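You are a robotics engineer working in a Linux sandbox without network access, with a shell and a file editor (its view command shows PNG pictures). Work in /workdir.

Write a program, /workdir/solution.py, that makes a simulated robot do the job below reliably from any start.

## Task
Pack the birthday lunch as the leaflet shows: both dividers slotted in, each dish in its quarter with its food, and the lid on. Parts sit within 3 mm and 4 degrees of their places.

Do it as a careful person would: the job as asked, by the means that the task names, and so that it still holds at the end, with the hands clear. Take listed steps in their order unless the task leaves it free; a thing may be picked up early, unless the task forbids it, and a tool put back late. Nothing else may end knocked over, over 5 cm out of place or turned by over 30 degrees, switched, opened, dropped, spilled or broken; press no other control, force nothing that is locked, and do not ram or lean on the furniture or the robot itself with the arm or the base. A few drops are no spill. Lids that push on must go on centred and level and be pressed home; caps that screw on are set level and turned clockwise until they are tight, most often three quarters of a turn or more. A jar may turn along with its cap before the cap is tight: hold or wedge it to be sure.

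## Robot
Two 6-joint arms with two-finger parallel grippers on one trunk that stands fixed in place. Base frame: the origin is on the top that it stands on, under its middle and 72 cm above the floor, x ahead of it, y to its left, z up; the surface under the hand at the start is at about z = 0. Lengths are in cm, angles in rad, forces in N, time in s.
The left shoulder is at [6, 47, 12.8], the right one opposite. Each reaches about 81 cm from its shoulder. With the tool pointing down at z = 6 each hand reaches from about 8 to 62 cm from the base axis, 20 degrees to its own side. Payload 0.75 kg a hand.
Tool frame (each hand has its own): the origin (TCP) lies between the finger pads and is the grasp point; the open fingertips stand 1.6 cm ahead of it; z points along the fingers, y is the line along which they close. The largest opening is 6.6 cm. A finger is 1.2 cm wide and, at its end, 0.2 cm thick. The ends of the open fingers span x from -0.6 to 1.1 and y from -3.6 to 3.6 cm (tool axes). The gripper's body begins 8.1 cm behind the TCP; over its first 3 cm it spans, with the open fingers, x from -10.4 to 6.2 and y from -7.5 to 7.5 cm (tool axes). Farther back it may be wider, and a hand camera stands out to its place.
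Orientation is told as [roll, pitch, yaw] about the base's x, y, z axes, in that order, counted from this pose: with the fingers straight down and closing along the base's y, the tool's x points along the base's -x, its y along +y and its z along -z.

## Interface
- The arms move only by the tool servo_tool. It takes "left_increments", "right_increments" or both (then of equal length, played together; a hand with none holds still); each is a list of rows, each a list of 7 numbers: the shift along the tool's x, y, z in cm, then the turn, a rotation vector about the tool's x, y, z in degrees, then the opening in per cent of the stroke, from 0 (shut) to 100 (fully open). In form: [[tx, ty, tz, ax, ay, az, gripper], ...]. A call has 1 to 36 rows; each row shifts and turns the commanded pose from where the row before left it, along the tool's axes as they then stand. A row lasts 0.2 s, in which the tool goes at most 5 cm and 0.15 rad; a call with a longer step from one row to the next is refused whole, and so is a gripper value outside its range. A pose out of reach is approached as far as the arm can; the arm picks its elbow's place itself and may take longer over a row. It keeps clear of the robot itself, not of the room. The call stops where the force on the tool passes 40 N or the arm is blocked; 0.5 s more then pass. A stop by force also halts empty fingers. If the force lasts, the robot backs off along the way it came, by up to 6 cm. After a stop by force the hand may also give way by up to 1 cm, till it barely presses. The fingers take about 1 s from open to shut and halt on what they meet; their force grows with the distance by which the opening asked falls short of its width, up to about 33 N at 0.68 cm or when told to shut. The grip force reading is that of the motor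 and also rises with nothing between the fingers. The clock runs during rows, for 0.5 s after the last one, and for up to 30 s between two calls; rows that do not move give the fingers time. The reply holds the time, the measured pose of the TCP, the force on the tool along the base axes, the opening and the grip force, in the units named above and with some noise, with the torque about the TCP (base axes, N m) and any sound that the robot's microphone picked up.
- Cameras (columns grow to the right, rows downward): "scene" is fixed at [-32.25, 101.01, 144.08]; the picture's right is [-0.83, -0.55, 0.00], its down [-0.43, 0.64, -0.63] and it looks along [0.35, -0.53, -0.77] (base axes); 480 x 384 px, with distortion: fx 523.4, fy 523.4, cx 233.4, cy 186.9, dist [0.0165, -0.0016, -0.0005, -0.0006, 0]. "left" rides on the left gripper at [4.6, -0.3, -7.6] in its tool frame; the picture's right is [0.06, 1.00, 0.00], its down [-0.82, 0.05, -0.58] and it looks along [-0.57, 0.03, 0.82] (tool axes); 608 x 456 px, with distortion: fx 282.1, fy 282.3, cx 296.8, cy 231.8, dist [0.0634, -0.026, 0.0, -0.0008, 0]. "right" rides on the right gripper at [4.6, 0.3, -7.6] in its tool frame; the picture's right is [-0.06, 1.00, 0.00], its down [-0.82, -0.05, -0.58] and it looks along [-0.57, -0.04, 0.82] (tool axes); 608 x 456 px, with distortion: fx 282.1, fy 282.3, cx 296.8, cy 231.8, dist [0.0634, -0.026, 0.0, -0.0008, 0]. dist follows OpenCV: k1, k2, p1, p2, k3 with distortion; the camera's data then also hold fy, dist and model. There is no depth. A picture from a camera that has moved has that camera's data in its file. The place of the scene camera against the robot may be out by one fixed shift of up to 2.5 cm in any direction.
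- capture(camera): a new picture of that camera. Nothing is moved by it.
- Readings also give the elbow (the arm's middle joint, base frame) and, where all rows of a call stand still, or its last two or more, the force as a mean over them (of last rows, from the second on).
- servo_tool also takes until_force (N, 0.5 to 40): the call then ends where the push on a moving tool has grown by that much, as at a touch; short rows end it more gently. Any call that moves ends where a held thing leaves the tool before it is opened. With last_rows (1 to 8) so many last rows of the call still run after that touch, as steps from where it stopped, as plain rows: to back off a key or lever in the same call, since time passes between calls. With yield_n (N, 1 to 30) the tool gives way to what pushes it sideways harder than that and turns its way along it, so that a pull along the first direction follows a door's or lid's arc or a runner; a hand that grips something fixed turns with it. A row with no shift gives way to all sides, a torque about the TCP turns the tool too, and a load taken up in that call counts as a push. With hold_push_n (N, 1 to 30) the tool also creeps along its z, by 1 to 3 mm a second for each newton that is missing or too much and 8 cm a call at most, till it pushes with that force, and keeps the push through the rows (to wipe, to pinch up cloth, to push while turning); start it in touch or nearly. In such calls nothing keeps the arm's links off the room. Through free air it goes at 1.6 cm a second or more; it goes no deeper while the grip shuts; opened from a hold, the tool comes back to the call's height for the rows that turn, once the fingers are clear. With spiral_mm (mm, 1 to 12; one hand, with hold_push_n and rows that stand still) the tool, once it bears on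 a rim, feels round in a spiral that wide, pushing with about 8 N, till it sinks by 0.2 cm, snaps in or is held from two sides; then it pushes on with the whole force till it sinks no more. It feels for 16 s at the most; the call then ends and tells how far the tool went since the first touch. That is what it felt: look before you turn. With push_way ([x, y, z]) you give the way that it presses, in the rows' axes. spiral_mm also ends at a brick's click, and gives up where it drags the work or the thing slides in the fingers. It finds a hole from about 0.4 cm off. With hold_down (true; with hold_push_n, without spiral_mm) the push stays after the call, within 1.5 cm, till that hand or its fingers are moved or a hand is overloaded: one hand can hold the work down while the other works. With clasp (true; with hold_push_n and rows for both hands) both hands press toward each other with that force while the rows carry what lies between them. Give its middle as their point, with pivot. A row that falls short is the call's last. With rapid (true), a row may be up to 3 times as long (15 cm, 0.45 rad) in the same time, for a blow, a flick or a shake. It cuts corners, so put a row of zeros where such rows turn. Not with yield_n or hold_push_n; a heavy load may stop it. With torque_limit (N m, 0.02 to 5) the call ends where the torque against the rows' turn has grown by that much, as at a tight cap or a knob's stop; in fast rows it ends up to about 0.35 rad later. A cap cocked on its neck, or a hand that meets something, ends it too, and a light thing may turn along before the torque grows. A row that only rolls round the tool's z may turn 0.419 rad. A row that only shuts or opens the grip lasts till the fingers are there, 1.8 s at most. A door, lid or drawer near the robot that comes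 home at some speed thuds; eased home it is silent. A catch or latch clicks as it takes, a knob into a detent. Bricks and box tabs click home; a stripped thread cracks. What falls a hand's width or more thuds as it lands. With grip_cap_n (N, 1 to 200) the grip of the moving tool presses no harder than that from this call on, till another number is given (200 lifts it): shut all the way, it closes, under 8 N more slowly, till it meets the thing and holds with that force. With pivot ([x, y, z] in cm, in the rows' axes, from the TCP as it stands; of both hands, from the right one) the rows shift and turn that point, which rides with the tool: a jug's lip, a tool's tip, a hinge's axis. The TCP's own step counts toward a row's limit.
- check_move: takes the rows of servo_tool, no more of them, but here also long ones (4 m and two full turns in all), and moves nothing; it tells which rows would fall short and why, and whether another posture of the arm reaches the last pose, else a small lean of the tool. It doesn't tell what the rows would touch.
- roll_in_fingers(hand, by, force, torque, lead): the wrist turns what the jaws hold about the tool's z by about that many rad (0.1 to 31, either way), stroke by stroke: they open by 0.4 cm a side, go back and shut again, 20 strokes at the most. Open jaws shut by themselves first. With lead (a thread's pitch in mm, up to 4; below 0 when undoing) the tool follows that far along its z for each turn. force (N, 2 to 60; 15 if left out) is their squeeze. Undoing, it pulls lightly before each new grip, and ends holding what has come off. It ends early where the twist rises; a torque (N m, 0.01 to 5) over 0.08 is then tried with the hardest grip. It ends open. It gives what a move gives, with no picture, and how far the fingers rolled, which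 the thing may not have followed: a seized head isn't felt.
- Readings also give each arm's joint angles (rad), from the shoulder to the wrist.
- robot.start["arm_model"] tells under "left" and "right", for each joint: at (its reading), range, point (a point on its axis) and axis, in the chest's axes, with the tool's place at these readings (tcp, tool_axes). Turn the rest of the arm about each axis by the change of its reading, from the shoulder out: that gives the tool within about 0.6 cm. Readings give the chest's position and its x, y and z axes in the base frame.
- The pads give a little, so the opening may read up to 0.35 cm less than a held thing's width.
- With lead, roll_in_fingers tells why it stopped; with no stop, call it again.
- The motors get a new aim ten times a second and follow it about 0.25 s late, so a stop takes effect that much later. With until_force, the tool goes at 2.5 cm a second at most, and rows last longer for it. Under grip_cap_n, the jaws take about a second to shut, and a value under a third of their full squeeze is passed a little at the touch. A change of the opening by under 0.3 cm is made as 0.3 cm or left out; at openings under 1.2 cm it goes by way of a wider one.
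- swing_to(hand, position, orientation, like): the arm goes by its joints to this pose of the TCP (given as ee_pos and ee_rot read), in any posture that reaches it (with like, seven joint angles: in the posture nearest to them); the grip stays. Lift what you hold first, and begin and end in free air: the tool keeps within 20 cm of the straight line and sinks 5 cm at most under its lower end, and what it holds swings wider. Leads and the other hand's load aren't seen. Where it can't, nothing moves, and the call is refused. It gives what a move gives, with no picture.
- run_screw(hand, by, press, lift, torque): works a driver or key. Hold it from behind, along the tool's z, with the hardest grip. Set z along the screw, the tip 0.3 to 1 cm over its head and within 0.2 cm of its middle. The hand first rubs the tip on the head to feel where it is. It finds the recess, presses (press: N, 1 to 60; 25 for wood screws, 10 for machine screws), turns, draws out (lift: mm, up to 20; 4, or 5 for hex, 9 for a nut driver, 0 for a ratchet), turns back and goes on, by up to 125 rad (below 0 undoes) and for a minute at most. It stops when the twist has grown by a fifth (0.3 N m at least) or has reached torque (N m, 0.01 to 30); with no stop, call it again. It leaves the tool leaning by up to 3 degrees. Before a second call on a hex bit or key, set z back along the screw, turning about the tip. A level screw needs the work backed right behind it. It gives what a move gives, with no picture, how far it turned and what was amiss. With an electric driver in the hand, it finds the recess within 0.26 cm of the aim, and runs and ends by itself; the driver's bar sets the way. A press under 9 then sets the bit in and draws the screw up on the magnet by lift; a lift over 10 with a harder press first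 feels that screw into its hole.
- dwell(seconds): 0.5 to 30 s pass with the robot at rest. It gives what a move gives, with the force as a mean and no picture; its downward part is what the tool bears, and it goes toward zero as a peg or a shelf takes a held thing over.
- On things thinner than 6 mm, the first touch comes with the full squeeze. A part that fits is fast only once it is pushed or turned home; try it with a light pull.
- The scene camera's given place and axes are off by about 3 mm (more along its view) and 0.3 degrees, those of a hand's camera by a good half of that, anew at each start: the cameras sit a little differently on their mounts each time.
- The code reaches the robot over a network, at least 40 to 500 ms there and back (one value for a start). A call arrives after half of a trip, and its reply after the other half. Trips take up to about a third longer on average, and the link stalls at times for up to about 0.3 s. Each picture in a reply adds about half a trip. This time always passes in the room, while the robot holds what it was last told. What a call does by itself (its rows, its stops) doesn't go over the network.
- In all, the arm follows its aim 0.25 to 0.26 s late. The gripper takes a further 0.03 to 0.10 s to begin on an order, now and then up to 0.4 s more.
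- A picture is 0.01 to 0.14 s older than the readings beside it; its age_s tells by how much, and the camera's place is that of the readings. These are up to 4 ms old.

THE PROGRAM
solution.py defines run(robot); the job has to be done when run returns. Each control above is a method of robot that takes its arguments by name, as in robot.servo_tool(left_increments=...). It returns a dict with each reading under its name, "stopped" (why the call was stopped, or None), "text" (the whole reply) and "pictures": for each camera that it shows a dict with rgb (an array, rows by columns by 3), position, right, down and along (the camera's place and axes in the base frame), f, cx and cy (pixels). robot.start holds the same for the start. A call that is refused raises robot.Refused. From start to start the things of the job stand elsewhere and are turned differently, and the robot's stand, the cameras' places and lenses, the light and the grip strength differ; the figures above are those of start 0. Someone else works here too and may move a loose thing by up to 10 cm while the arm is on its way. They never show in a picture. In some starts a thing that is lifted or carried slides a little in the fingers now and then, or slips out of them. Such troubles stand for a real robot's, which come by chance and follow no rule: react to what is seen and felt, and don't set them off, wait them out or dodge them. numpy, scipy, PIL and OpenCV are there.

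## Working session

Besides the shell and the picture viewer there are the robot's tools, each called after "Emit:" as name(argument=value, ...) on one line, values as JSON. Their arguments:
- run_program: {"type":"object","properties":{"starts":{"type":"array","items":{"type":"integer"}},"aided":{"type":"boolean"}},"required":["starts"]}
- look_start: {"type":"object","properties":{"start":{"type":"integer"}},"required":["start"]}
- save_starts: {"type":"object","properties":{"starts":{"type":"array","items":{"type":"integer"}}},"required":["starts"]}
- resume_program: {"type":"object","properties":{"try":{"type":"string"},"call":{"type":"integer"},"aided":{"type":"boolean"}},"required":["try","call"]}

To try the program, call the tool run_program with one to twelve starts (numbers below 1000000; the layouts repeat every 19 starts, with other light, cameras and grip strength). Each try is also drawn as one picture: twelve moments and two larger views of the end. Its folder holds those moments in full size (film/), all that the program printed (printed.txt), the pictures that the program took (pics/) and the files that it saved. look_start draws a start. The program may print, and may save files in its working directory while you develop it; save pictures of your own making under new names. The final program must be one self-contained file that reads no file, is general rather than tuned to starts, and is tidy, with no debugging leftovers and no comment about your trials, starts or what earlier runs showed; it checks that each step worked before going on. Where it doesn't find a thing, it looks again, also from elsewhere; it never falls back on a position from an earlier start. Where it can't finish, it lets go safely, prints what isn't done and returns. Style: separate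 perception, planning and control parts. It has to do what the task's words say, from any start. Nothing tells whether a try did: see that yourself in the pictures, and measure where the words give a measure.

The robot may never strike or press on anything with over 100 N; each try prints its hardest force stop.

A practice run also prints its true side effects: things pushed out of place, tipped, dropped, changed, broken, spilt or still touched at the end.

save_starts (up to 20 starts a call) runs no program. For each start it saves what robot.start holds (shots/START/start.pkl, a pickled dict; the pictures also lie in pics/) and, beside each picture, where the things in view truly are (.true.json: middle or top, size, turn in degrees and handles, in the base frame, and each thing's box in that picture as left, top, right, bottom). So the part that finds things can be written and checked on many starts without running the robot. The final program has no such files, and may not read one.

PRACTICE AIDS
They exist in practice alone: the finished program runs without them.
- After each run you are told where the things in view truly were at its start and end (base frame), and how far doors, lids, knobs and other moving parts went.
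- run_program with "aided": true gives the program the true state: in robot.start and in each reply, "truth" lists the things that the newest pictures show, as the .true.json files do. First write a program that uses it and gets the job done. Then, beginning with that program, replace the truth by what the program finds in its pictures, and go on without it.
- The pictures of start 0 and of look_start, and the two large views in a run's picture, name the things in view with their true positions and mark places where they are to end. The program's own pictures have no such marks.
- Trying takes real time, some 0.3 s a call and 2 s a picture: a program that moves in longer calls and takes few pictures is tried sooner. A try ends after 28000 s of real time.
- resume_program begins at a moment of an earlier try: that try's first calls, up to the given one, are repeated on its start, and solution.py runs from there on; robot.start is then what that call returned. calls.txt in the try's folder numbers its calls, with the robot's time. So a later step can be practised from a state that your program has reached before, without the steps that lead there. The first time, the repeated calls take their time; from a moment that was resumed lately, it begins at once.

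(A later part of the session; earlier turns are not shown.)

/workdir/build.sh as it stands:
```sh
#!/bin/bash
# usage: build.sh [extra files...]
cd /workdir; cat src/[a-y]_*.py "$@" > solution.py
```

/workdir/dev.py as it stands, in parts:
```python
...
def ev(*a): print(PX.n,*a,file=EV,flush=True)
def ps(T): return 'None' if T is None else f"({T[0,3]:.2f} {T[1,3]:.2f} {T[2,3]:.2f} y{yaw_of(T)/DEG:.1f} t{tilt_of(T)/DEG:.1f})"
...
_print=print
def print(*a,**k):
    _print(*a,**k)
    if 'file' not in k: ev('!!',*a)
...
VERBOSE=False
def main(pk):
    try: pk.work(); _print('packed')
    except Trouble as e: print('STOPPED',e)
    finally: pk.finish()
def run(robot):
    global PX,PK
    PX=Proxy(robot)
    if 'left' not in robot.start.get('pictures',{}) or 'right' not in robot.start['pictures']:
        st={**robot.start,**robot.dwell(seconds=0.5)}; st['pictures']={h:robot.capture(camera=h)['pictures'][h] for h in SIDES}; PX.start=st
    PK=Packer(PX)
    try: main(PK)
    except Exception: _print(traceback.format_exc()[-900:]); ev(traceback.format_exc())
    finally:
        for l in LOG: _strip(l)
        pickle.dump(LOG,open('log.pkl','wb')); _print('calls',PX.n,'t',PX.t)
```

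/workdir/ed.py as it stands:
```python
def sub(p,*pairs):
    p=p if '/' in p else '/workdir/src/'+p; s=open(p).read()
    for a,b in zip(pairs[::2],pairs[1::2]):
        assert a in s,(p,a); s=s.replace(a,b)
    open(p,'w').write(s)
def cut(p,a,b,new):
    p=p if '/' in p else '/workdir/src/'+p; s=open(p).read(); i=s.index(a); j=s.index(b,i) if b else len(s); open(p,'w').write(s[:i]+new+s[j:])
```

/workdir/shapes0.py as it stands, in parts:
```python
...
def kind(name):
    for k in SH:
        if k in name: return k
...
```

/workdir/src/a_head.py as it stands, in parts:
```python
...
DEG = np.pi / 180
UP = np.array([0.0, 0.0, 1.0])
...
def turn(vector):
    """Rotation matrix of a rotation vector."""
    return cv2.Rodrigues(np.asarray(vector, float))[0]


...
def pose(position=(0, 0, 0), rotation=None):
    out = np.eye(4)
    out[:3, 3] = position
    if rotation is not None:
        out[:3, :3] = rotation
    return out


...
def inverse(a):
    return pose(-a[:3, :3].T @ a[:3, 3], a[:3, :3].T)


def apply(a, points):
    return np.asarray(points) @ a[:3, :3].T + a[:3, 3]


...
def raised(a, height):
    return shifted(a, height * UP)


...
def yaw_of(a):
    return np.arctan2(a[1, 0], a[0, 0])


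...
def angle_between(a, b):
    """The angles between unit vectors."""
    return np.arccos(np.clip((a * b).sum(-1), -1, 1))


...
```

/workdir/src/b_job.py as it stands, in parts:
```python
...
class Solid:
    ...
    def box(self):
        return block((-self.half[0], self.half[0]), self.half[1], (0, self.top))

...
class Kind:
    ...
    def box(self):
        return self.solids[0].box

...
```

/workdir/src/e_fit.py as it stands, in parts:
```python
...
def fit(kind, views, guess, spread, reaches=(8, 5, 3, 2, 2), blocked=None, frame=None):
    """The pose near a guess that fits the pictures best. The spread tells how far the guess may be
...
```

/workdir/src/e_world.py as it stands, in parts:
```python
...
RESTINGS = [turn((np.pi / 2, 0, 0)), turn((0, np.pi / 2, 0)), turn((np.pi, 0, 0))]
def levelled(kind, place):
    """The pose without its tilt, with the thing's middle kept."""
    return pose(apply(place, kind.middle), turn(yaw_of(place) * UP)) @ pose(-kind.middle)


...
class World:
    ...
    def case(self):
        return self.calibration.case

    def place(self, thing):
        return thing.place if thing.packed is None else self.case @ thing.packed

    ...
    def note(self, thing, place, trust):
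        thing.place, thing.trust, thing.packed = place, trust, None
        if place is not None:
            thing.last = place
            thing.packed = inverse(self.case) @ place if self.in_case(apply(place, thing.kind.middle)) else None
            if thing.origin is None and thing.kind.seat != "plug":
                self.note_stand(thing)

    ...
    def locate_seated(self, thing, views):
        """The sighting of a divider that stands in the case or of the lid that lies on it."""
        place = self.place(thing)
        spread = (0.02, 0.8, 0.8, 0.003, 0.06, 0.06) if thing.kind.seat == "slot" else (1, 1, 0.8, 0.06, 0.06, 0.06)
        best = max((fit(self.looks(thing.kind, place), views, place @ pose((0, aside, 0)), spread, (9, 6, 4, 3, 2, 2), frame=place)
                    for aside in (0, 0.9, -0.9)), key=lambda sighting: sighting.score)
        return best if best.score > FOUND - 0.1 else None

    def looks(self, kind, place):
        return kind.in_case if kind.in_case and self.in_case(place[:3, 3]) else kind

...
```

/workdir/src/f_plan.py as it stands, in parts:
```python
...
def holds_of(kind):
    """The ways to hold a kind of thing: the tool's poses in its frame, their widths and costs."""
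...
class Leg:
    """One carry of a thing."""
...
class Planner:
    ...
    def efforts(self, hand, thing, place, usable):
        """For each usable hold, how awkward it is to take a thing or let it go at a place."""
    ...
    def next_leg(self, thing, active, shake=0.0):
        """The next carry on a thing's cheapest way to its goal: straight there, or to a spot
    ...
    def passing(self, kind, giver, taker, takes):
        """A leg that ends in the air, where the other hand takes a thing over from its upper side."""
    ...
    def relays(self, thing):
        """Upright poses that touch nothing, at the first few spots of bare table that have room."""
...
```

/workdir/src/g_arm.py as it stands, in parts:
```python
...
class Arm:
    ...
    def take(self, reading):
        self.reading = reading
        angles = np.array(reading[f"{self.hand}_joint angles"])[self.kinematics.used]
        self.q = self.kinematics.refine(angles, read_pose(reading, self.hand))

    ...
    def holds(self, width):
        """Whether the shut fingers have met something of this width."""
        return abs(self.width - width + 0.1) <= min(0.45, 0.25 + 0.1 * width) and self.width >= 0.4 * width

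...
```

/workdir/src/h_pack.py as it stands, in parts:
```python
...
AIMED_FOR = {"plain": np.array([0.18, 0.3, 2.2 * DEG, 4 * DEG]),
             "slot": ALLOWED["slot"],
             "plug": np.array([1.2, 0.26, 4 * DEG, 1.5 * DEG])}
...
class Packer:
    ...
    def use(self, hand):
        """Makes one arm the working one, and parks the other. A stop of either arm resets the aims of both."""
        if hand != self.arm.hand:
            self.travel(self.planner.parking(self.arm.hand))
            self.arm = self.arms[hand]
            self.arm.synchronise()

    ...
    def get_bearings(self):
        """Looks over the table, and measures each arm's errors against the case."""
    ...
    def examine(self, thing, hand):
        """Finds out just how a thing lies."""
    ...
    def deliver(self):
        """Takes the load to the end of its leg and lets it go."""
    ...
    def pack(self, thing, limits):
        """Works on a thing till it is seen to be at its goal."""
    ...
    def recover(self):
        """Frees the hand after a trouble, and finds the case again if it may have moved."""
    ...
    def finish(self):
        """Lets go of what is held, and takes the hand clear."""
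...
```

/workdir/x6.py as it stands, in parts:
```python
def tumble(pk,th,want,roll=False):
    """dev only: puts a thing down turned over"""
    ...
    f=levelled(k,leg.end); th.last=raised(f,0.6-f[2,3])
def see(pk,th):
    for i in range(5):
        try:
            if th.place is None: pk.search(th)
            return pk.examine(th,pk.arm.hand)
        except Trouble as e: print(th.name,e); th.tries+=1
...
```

```bash
cd /workdir && grep -v "leads\|confirm\|steady" runs/032_start1/events.txt | cut -c1-170
```

```text
39 locate long divider r 0.71/0.78 (28.60 -34.67 0.00 y1.8 t0.0) true(28.4 -34.9 0.8 y1.0 t0)
43 locate long divider r 0.69/1.00 (28.57 -34.80 0.81 y1.8 t0.1) true(28.4 -34.9 0.8 y1.0 t0)
43 TUMBLE long divider (9.61 18.00 5.90 y79.8 t71.3)
50 !! tumble failed the long divider is no longer where it was
55 locate long divider r 0.70/1.00 (28.54 -34.81 0.81 y1.8 t0.1) true(28.4 -34.9 0.8 y1.0 t0)
55 TUMBLE long divider (9.61 18.00 5.90 y79.8 t71.3)
63 !! tumble failed the long divider is no longer where it was
68 locate long divider r 0.71/1.00 (28.61 -34.80 0.81 y1.8 t0.0) true(28.4 -34.9 0.8 y1.0 t0)
68 TUMBLE long divider (9.61 18.00 5.90 y79.8 t71.3)
74 !! tumble failed the long divider is no longer where it was
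79 locate long divider r 0.69/1.00 (28.56 -34.81 0.81 y1.8 t0.0) true(28.4 -34.9 0.8 y1.0 t0)
79 RESCUE long divider
83 locate long divider r 0.72/1.00 (28.59 -34.80 0.80 y1.8 t0.0) true(28.4 -34.9 0.8 y1.0 t0)
92   took r goal cost 0.5 pitch 0 w 0.38
93   inhand firm [0. 0. 0. 0. 0. 0.] true(28.5 -34.9 7.1 y1.0 t0) (28.70 -34.84 7.26 y1.9 t0.5)
95   inhand firm [0. 0. 0. 0. 0. 0.] true(26.7 -10.2 9.8 y85.0 t1) (26.67 -10.02 10.04 y85.1 t0.3)
98   inhand firm [0. 0. 0. 0. 0. 0.] true(26.7 -18.1 6.2 y84.0 t3) (26.82 -17.78 6.86 y84.9 t3.4)
105   pressed (26.81 -18.08 0.61 y85.2 t0.6) [0.7, -0.1, 1.7] stopped in row 11 (right hand): the force on the tool changed by as much as was asked; the commanded pose no
112 seated long divider r 0.84/0.98 (26.80 -18.25 0.66 y85.2 t0.8) true(26.8 -18.3 0.6 y85.0 t0)
112   home True [0.14 0.06 0.04 0.77] (-0.11 0.09 0.66 y-180.0 t0.8)
116 locate short divider r 0.77/1.00 (28.48 -39.33 0.81 y1.7 t0.0) true(28.5 -39.3 0.8 y1.0 t0)
116 TUMBLE short divider (12.14 19.72 4.31 y-9.7 t66.7)
126   took r relay cost 0.0 pitch 45 w 0.42
135 locate short divider l 0.93/1.00 (12.57 19.80 0.59 y-13.7 t88.1) true(12.1 17.9 0.0 y-14.0 t90)
139 locate short divider l 0.87/0.96 (12.55 19.80 0.69 y-13.7 t89.2) true(12.1 17.9 0.0 y-14.0 t90)
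139 RESCUE short divider
143 locate short divider l 0.88/0.96 (12.55 19.78 0.71 y-13.7 t89.4) true(12.1 17.9 0.0 y-14.0 t90)
152   took l pass cost 8.7 pitch 90 w 3.9
153   inhand firm [0. 0. 0. 0. 0. 0.] true(12.2 17.8 7.2 y-14.0 t90) (12.59 19.66 7.82 y-13.1 t89.4)
153   passing l
165   passed r w 0.38
166   inhand firm [0. 0. 0. 0. 0. 0.] true(11.5 -5.0 7.1 y-150.0 t0) (11.37 -4.89 7.09 y-149.8 t0.1)
176 locate short divider r 0.61/1.00 (11.48 -4.99 0.01 y30.0 t0.1) true(11.6 -5.1 0.0 y-150.0 t0)
185   took r goal cost 0.8 pitch 0 w 0.38
186   inhand firm [0. 0. 0. 0. 0. 0.] true(11.4 -5.0 7.0 y-151.0 t0) (11.33 -4.88 7.02 y28.9 t0.3)
188   inhand firm [0. 0. 0. 0. 0. 0.] true(30.7 -20.3 10.3 y175.0 t0) (30.74 -20.33 10.15 y-4.9 t0.1)
191   inhand firm [0. 0. 0. 0. 0. 0.] true(27.0 -18.4 6.1 y175.0 t4) (27.19 -18.34 6.69 y-5.0 t4.4)
196   pressed (26.29 -18.36 0.51 y-4.9 t0.2) [-0.5, 0.1, -1.0] stopped in row 12 (right hand): the force on the tool changed by as much as was asked; the commanded pose n
203 seated short divider r 0.63/0.98 (26.01 -18.31 0.88 y-4.8 t0.1) true(26.4 -18.3 0.6 y175.0 t0)
203   home True [0.3  0.28 0.02 0.1 ] (0.08 -0.29 0.88 y90.0 t0.1)
207 locate pink dish r 0.80/0.89 (32.52 5.91 0.81 y9.5 t0.0) true(32.8 5.8 0.8 y-102.0 t0)
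207 TUMBLE pink dish (10.85 19.13 5.27 y-138.3 t111.0)
218   took r relay cost 0.0 pitch 55 w 5.79
227 locate pink dish l 0.92/1.00 (8.25 21.94 -0.00 y4.5 t0.0) true(8.4 21.9 0.0 y69.0 t0)
231 locate pink dish l 0.90/0.89 (8.24 21.92 -0.01 y1.8 t0.1) true(8.4 21.9 0.0 y69.0 t0)
231 TUMBLE pink dish (10.85 19.13 5.27 y-161.7 t111.0)
237 locate pink dish r 0.73/0.93 (7.89 22.00 0.02 y-2.8 t0.1) true(8.4 21.9 0.0 y69.0 t0)
238 !! tumble failed the right arm did not follow its path
243 locate pink dish r 0.81/0.93 (7.88 22.06 0.02 y1.9 t0.1) true(8.4 21.9 0.0 y69.0 t0)
243 TUMBLE pink dish (10.37 10.65 5.27 y-131.7 t111.0)
248 !! tumble failed the right arm did not follow its path
255 locate pink dish r 0.81/0.93 (7.90 22.05 0.02 y1.0 t0.1) true(8.4 21.9 0.0 y69.0 t0)
255 RESCUE pink dish
261 locate pink dish l 0.91/0.94 (8.24 21.92 -0.01 y2.4 t0.0) true(8.4 21.9 0.0 y69.0 t0)
270   took l goal cost 4.6 pitch 18 w 5.79
271   inhand firm [-0.09 -0.01  0.01 -0.05 -0.06  0.18] true(8.2 21.9 7.2 y69.0 t0) (8.10 22.01 7.22 y1.6 t0.3)
273   inhand firm [ 0.01  0.01 -0.01 -0.   -0.04 -0.  ] true(22.2 -12.0 6.7 y172.0 t0) (21.91 -11.99 6.84 y100.4 t0.4)
277   inhand firm [-0.01  0.    0.01  0.01 -0.14 -0.03] true(22.1 -11.9 2.2 y172.0 t0) (21.98 -11.96 2.31 y100.6 t0.0)
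284 locate pink dish l 0.89/0.94 (21.97 -12.02 0.60 y0.4 t0.0) true(22.1 -12.0 0.6 y172.0 t0)
284   home False [0.23 0.   0.   0.03] (-5.81 -4.95 0.60 y95.4 t0.0)
291 locate pink dish r 0.95/0.94 (22.02 -12.02 0.61 y1.1 t0.0) true(22.1 -12.0 0.6 y172.0 t0)
301   took r goal cost 0.0 pitch 0 w 5.54
302   inhand firm [ 0.03 -0.01 -0.06  0.03 -0.02 -0.03] true(22.1 -12.1 7.1 y172.0 t0) (22.04 -12.06 7.21 y0.1 t0.0)
304   inhand firm [ 0.01  0.   -0.02  0.03  0.06 -0.01] true(20.2 -12.0 7.1 y106.0 t0) (20.17 -12.00 7.28 y-65.0 t0.1)
307   inhand firm [ 0.    0.   -0.01 -0.01 -0.01 -0.01] true(22.3 -12.0 2.5 y107.0 t0) (22.20 -12.04 2.71 y-64.8 t0.3)
314 locate pink dish r 0.91/0.88 (22.15 -12.02 0.61 y-65.2 t0.0) true(22.3 -12.0 0.6 y106.0 t0)
314   home True [0.04 0.01 0.   0.03] (-5.85 -4.70 0.61 y29.9 t0.0)
318 locate green dish r 0.80/0.89 (41.45 8.18 0.81 y77.7 t0.1) true(41.6 8.1 0.8 y-102.0 t0)
318 TUMBLE green dish (12.43 9.93 5.77 y180.0 t110.9)
324 locate green dish l 0.79/0.77 (41.45 8.08 0.79 y77.8 t0.1) true(41.6 8.1 0.8 y-102.0 t0)
334   took l relay cost 0.0 pitch 55 w 0.22
342 locate green dish l 0.91/0.86 (18.95 10.52 0.80 y0.9 t0.0) true(19.0 10.4 0.8 y-179.0 t0)
346 locate green dish l 0.81/0.84 (18.94 10.45 0.80 y0.8 t0.0) true(19.0 10.4 0.8 y-179.0 t0)
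346 TUMBLE green dish (12.43 9.93 5.77 y-0.0 t110.9)
355   took l relay cost 0.0 pitch 55 w 0.22
362 locate green dish l 0.89/0.87 (18.91 10.38 0.80 y0.5 t0.0) true(18.9 10.3 0.8 y1.0 t0)
366 locate green dish l 0.80/0.78 (18.90 10.34 0.80 y0.5 t0.0) true(18.9 10.3 0.8 y1.0 t0)
366 TUMBLE green dish (12.43 9.93 5.77 y-0.0 t110.9)
375   took l relay cost 0.0 pitch 55 w 0.22
382 locate green dish l 0.90/0.87 (18.96 10.51 0.80 y1.1 t0.0) true(19.0 10.4 0.8 y-179.0 t0)
386 locate green dish l 0.83/0.87 (18.97 10.46 0.80 y1.1 t0.0) true(19.0 10.4 0.8 y-179.0 t0)
386 RESCUE green dish
392 locate green dish r 0.70/0.86 (18.82 10.47 0.82 y1.1 t0.0) true(19.0 10.4 0.8 y-179.0 t0)
402   took r goal cost 3.4 pitch 13 w 0.22
403   inhand firm [-0.03  0.11  0.34 -7.76 -0.15 -1.86] true(18.9 10.3 6.2 y-179.0 t10) (18.80 10.16 6.83 y1.4 t7.8)
407   inhand SLID [-0.01  0.07 -0.13 -2.79  1.44 -0.32] true(23.4 -29.6 7.2 y-96.0 t10) (23.48 -29.63 7.76 y83.5 t10.4)
412   inhand firm [-0.   -0.   -0.02 -0.03 -0.32  0.09] true(21.4 -23.5 1.7 y-97.0 t10) (21.41 -23.53 2.39 y83.0 t10.3)
412   rim False (26.33 -18.25 0.00 y-95.1 t0.0)
422 locate green dish r 0.88/0.90 (21.13 -23.52 0.62 y85.1 t0.1) true(21.4 -23.5 0.6 y-95.0 t0)
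422   home True [0.14 0.02 0.15 0.08] (5.69 -4.78 0.62 y-179.8 t0.1)
426 locate omelette r 0.78/0.96 (8.73 4.21 0.00 y156.0 t0.0) true(8.9 4.2 0.0 y155.0 t0)
426 TUMBLE omelette (10.53 10.56 4.80 y150.0 t111.0)
436   took r relay cost 0.0 pitch 55 w 3.62
445 locate omelette l 0.97/1.00 (10.12 11.34 1.64 y-153.1 t92.3) true(11.3 10.6 0.0 y51.0 t90)
449 locate omelette l 0.95/1.00 (10.13 11.32 1.55 y103.4 t91.9) true(11.3 10.6 0.0 y51.0 t90)
449 TUMBLE omelette (11.50 -0.00 2.90 y-150.0 t180.0)
458   took l relay cost 0.0 pitch 135 w 3.65
466 locate omelette r 0.85/1.00 (11.58 0.19 2.40 y-150.0 t180.0) true(11.6 0.2 0.0 y-148.0 t180)
470 locate omelette r 0.91/1.00 (11.52 0.21 2.41 y31.5 t180.0) true(11.6 0.2 0.0 y-148.0 t180)
470 RESCUE omelette
474 locate omelette r 0.89/1.00 (11.52 0.21 2.41 y31.5 t180.0) true(11.6 0.2 0.0 y-148.0 t180)
486   took r pass cost 5.1 pitch 180 w 3.65
487   inhand firm [-0.01 -0.01 -0.06  0.    0.11 -0.04] true(11.6 0.3 7.2 y-148.0 t180) (11.59 0.41 9.70 y31.5 t179.4)
487   passing r
499   passed l w 2.62
500   inhand SLID [-0.44  0.01  0.51  0.01 -7.51  0.08] true(8.9 8.9 6.8 y60.0 t1) (8.62 9.11 6.62 y-119.9 t7.6)
512 locate omelette r 0.84/0.95 (8.95 8.91 0.01 y59.7 t0.0) true(9.1 8.9 0.0 y60.0 t0)
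521   took r goal cost 1.4 pitch 12 w 2.66
522   inhand firm [ 0.01 -0.02 -0.03 -0.01  0.21  0.02] true(9.3 9.1 7.3 y60.0 t0) (9.25 9.10 7.31 y59.4 t0.5)
524   inhand firm [ 0.02  0.   -0.04 -0.    0.21 -0.09] true(17.1 -19.4 10.3 y-95.0 t0) (16.96 -19.47 10.28 y-94.9 t0.1)
527   inhand firm [0.01 0.   0.   0.01 0.12 0.05] true(21.3 -25.5 3.3 y-95.0 t0) (21.02 -25.53 3.15 y-94.9 t0.1)
537 locate omelette r 0.80/0.94 (21.17 -25.40 1.00 y-94.6 t0.1) true(21.4 -25.4 1.0 y-95.0 t0)
537   home False [0.27 0.   0.23 0.07] (7.56 -4.65 1.00 y0.2 t0.1)
547   took r goal cost 0.5 pitch 0 w 2.62
548   inhand firm [ 0.04 -0.    0.01  0.03  0.05 -0.13] true(21.4 -25.3 7.2 y-95.0 t1) (21.26 -25.38 7.19 y-95.1 t0.7)
550   inhand firm [-0.   -0.    0.    0.04  0.06 -0.01] true(21.1 -27.5 7.1 y-95.0 t0) (21.06 -27.54 7.06 y-94.6 t0.5)
553   inhand firm [-0.01  0.    0.01  0.03  0.03 -0.15] true(21.3 -25.5 3.1 y-95.0 t0) (21.12 -25.55 3.13 y-94.4 t0.3)
560 locate omelette r 0.86/0.96 (21.06 -25.66 1.00 y-95.4 t0.0) true(21.2 -25.7 1.0 y-95.0 t0)
560   home True [0.12 0.   0.79 0.01] (7.81 -4.83 1.00 y-0.8 t0.0)
```

```bash
cd /workdir && cat > tmp/e.py <<'EOF'
from ed import *
sub('e_world.py','''        spread = (0.02, 0.8, 0.8, 0.003, 0.06, 0.06) if thing.kind.seat == "slot" else (1, 1, 0.8, 0.06, 0.06, 0.06)
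        best = max((fit(self.looks(thing.kind, place), views, place @ pose((0, aside, 0)), spread, (9, 6, 4, 3, 2, 2), frame=place)
                    for aside in (0, 0.9, -0.9)), key=lambda sighting: sighting.score)
''','''        spread, along = (1, 1, 0.8, 0.06, 0.06, 0.06), 0.0
        if thing.kind.seat == "slot":   # the case's walls centre it along its length
            spread, along = (0.02, 0.8, 0.8, 0.003, 0.06, 0.06), apply(inverse(place), self.case[:3, 3])[0]
        seeds = [place @ pose((along, aside, 0)) for aside in (0, 0.9, -0.9)]
        best = max((fit(self.looks(thing.kind, place), views, seed, spread, (9, 6, 4, 3, 2, 2), frame=place)
                    for seed in seeds), key=lambda sighting: sighting.score)
''')
cut('/workdir/x6.py','def see(pk,th):','    for i in range(5)','''def flip(pk,th,want):
    pl=pk.planner; k=th.kind; holds,widths,costs=holds_of(k); lean=angle_between(holds[:,:3,2],-UP)/DEG
    A=pl.next_leg(th,pk.arm.hand).hand; B='left' if A=='right' else 'right'; place=pk.world.place(th)
    ok=np.abs(lean-want)<20 if want==180 else (np.abs(holds[:,2,1])>0.99)&(np.abs(holds[:,0,2])<0.4)
    ok=ok&(np.abs(holds[:,0,2])<0.4)
    c=pl.efforts(A,th,place,lean<28); old=hands_crowding; 
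    good=holds[np.isfinite(c)&(c<c.min()+4)]
    hc=holds_of(k); saved=hc[2].copy(); hc[2][:]=np.where(np.isfinite(c),c,np.inf)+saved
    try: r=pl.passing(k,B,A,np.where(ok,0.,np.inf))
    finally: hc[2][:]=saved
    R=RESTINGS[2] if want==180 else turn((np.pi/2*-np.sign(r.hold[1,2]),0,0))
    opts=[]
    for rel in pl.relays(th):
        for y in range(0,360,30 if k.radius<6 else 180):
            T=pose(rel[:3,3]+np.ptp(k.box@R[2])/2*UP,turn((yaw_of(rel)+y*DEG)*UP)@R)@pose(-k.middle)
            opts.append((pl.efforts(B,th,T,np.abs(holds-r.hold).max((1,2))<1e-6).min()+abs(rel[1,3])*.05,T))
        if len(opts)>60: break
    end=min(opts,key=lambda o:o[0])[1]; ev('FLIP',th.name,ps(end),min(o[0] for o in opts),r.cost)
    leg=Leg(A,r.then.hold,r.then.width,r.end,False,0,Leg(B,r.hold,r.width,end,False,0))
    if A!=pk.arm.hand: pk.examine(th,A); pk.use(A)
    th.origin=th.place; pl.refuge=lambda t,l:l
    try: pk.take(th,leg); pk.deliver()
    finally: del pl.refuge
    pk.world.note(th,None,0); f=levelled(k,end); th.last=raised(f,0.6-f[2,3])
def see(pk,th):
''')
cut('/workdir/x6.py','def main(pk):',None,'''def main(pk):
    pk.get_bearings(); y=round(pk.world.case[1,3]); _print('case y',y)
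    for idx,want in PLAN(y):
        th=pk.world.things[idx]
        try:
            see(pk,th)
            try: flip(pk,th,want) if want==180 or idx in(0,1,8) else tumble(pk,th,want)
            except (Trouble,IndexError,ValueError) as e: print('tumble failed',e); pk.recover()
            ev('RESCUE',th.name); th.tries=0
            pk.pack(th,AIMED_FOR)
        except Trouble as e: print('GAVE UP',e)
    pk.finish()
MOST_TRIES=7
def PLAN(y): return [(0,90),(2,180),(5,180),(8,180),(9,90)] if y<-17 else [(3,180),(4,180),(8,90),(9,180),(10,180)]
''')
EOF
./py tmp/e.py; ./build.sh dev.py x6.py && ./py -c "import solution" && rm -f events.txt
```

```text
(no output)
```

Emit:
run_program(starts=[1,6], aided=true)

```text
start 1: the program ran to its end; ended at 1609 s after 845 calls; force stops 7, the hardest at 48 N; side effects: none; picture: runs/033_start1/film.png
truly, at the start (base frame, cm): lacquer lunch case middle [26.6, -18.3, 2.8], turned -95.0 degrees; long divider middle [28.4, -34.9, 2.8], turned 1.0 degrees; short divider middle [28.5, -39.3, 2.8], turned 1.0 degrees; blue oblong dish middle [44.2, 20.3, 1.8], turned -102.0 degrees; green oblong dish middle [41.6, 8.1, 1.8], turned -102.0 degrees; white round dish middle [35.4, 18.1, 2.2], turned -102.0 degrees; pink round dish middle [32.8, 5.8, 2.2], turned -102.0 degrees; grilled salmon piece middle [25.5, 24.8, 1.8], turned -102.0 degrees; omelette slice middle [23.0, 26.9, 2.0], turned 169.0 degrees; omelette slice middle [8.9, 4.2, 1.2], turned 155.0 degrees; simmered pumpkin piece middle [37.1, 24.2, 2.3], turned 166.0 degrees; moulded rice middle [28.5, 12.6, 2.4], turned -102.0 degrees; lacquer lid middle [30.5, -53.5, 1.5], turned 0.0 degrees; cypress serving board middle [33.0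, 14.5, 0.4], turned -102.0 degrees; birthday lunch leaflet middle [56.8, -15.8, 13.3], turned -91.0 degrees; divider stand middle [28.5, -37.1, 1.0], turned 1.0 degrees
truly, at the end (base frame, cm): lacquer lunch case middle [26.6, -18.0, 2.8], turned -96.0 degrees; long divider middle [26.5, -17.9, 2.6], turned 84.0 degrees; short divider middle [28.5, -39.3, 2.8], turned 1.0 degrees; blue oblong dish middle [12.2, -3.1, 1.0], turned -30.0 degrees; green oblong dish middle [41.6, 8.1, 1.8], turned -102.0 degrees; white round dish middle [35.4, 18.1, 2.2], turned -102.0 degrees; pink round dish middle [22.6, -11.6, 2.0], turned -88.0 degrees; grilled salmon piece middle [31.8, -12.9, 1.6], turned -97.0 degrees; omelette slice middle [23.0, 27.0, 2.0], turned 169.0 degrees; omelette slice middle [8.9, 4.2, 1.2], turned 155.0 degrees; simmered pumpkin piece middle [37.2, 24.3, 2.3], turned 166.0 degrees; moulded rice middle [22.9, -12.5, 5.0], turned -24.0 degrees; lacquer lid middle [30.5, -53.5, 1.5], turned 0.0 degrees; divider stand middle [28.5, -37.1, 1.0], turned 1.0 degrees; cypress serving board middle [33.0, 14.5, 0.4], turned -102.0 degrees; birthday lunch leaflet middle [56.8, -15.8, 13.3], turned -91.0 degrees
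case y -18
pink dish: the pink dish is not where it was seen
pink dish: the pink dish is no longer where it was
pink dish: the pink dish is no longer where it was
pink dish: the pink dish is no longer where it was
GAVE UP the pink dish could not be put in its place
blue dish: the right arm stopped: stopped in row 2 (right hand): the force on the tool passed its limit at 43 N (the readings are from after the stop); the commanded pose is now the measured one
blue dish: the right arm stopped: stopped in row 2 (right hand): the force on the tool passed its limit at 44 N (the readings are from after the stop); the commanded pose is now the measured one
blue dish: the right arm stopped: stopped in row 2 (right hand): the force on the tool passed its limit at 42 N (the readings are from after the stop); the commanded pose is now the measured one
blue dish: the right arm stopped: stopped in row 2 (right hand): the force on the tool passed its limit at 41 N (the readings are from after the stop); the commanded pose is now the measured one
blue dish: the right arm stopped: stopped in row 3 (right hand): the force on the tool passed its limit at 48 N (the readings are from after the stop); the commanded pose is now the measured one
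blue dish: the right arm stopped: stopped in row 2 (right hand): the force on the tool passed its limit at 44 N (the readings are from after the stop); the commanded pose is now the measured one
blue dish: the right arm stopped: stopped in row 2 (right hand): the force on the tool passed its limit at 44 N (the readings are from after the stop); the commanded pose is now the measured one
GAVE UP the blue dish could not be put in its place
GAVE UP the salmon could not be put in its place
rice: the rice is no longer where it was
rice: the rice is no longer where it was
rice: the rice is no longer where it was
rice: the rice is no longer where it was
rice: the rice is no longer where it was
rice: the rice is not where it was seen
GAVE UP the rice could not be put in its place
calls 845 t 1609.1

start 6: the program ran to its end; ended at 1726 s after 1117 calls; force stops 8, the hardest at 51 N; side effects: none; picture: runs/033_start6/film.png
truly, at the start (base frame, cm): lacquer lunch case middle [26.7, -16.5, 2.8], turned -95.0 degrees; long divider middle [29.3, -35.5, 2.8], turned 0.0 degrees; short divider middle [29.3, -39.9, 2.8], turned 0.0 degrees; blue oblong dish middle [44.2, 20.3, 1.8], turned -102.0 degrees; green oblong dish middle [41.6, 8.1, 1.8], turned -102.0 degrees; white round dish middle [35.4, 18.1, 2.2], turned -102.0 degrees; pink round dish middle [32.8, 5.8, 2.2], turned -102.0 degrees; grilled salmon piece middle [25.5, 24.8, 1.8], turned -102.0 degrees; omelette slice middle [13.2, 31.8, 1.2], turned -141.0 degrees; omelette slice middle [17.3, 17.3, 1.2], turned 22.0 degrees; simmered pumpkin piece middle [32.0, 26.5, 2.3], turned -102.0 degrees; moulded rice middle [28.5, 12.6, 2.4], turned -102.0 degrees; lacquer lid middle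 [30.5, -53.5, 1.5], turned 0.0 degrees; cypress serving board middle [33.0, 14.5, 0.4], turned -102.0 degrees; divider stand middle [29.3, -37.7, 1.0], turned 0.0 degrees; birthday lunch leaflet middle [56.9, -16.1, 13.3], turned -92.0 degrees
truly, at the end (base frame, cm): 
case y -16
white dish: the white dish is not where it was seen
white dish: the white dish is not where it was seen
white dish: the white dish is not where it was seen
white dish: the white dish is not where it was seen
white dish: the white dish is not where it was seen
white dish: the white dish is not where it was seen
GAVE UP the white dish could not be put in its place
green dish: the green dish is no longer where it was
green dish: the fingers closed on 0.0 cm instead of the green dish
green dish: the fingers closed on 0.0 cm instead of the green dish
green dish: the right arm stopped: stopped in row 2 (right hand): the force on the tool passed its limit at 41 N (the readings are from after the stop); the commanded pose is now the measured one
green dish: the right arm stopped: stopped in row 2 (right hand): the force on the tool passed its limit at 42 N (the readings are from after the stop); the commanded pose is now the measured one
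green dish: the green dish is no longer where it was
green dish: the fingers closed on 0.0 cm instead of the green dish
GAVE UP the green dish could not be put in its place
GAVE UP the salmon could not be put in its place
GAVE UP the rice could not be put in its place
pumpkin: the right arm stopped: stopped in row 2 (right hand): the force on the tool passed its limit at 42 N (the readings are from after the stop); the commanded pose is now the measured one
pumpkin: the right arm stopped: stopped in row 4 (right hand): the force on the tool passed its limit at 48 N (the readings are from after the stop); the commanded pose is now the measured one
pumpkin: the right arm stopped: stopped in row 4 (right hand): the force on the tool passed its limit at 41 N (the readings are from after the stop); the commanded pose is now the measured one
pumpkin: the right arm stopped: stopped in row 2 (right hand): the force on the tool passed its limit at 45 N (the readings are from after the stop); the commanded pose is now the measured one
pumpkin: the right arm stopped: stopped in row 2 (right hand): the force on the tool passed its limit at 42 N (the readings are from after the stop); the commanded pose is now the measured one
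pumpkin: the right arm stopped: stopped in row 4 (right hand): the force on the tool passed its limit at 51 N (the readings are from after the stop); the commanded pose is now the measured one
GAVE UP the pumpkin could not be put in its place
calls 1117 t 1725.8
```

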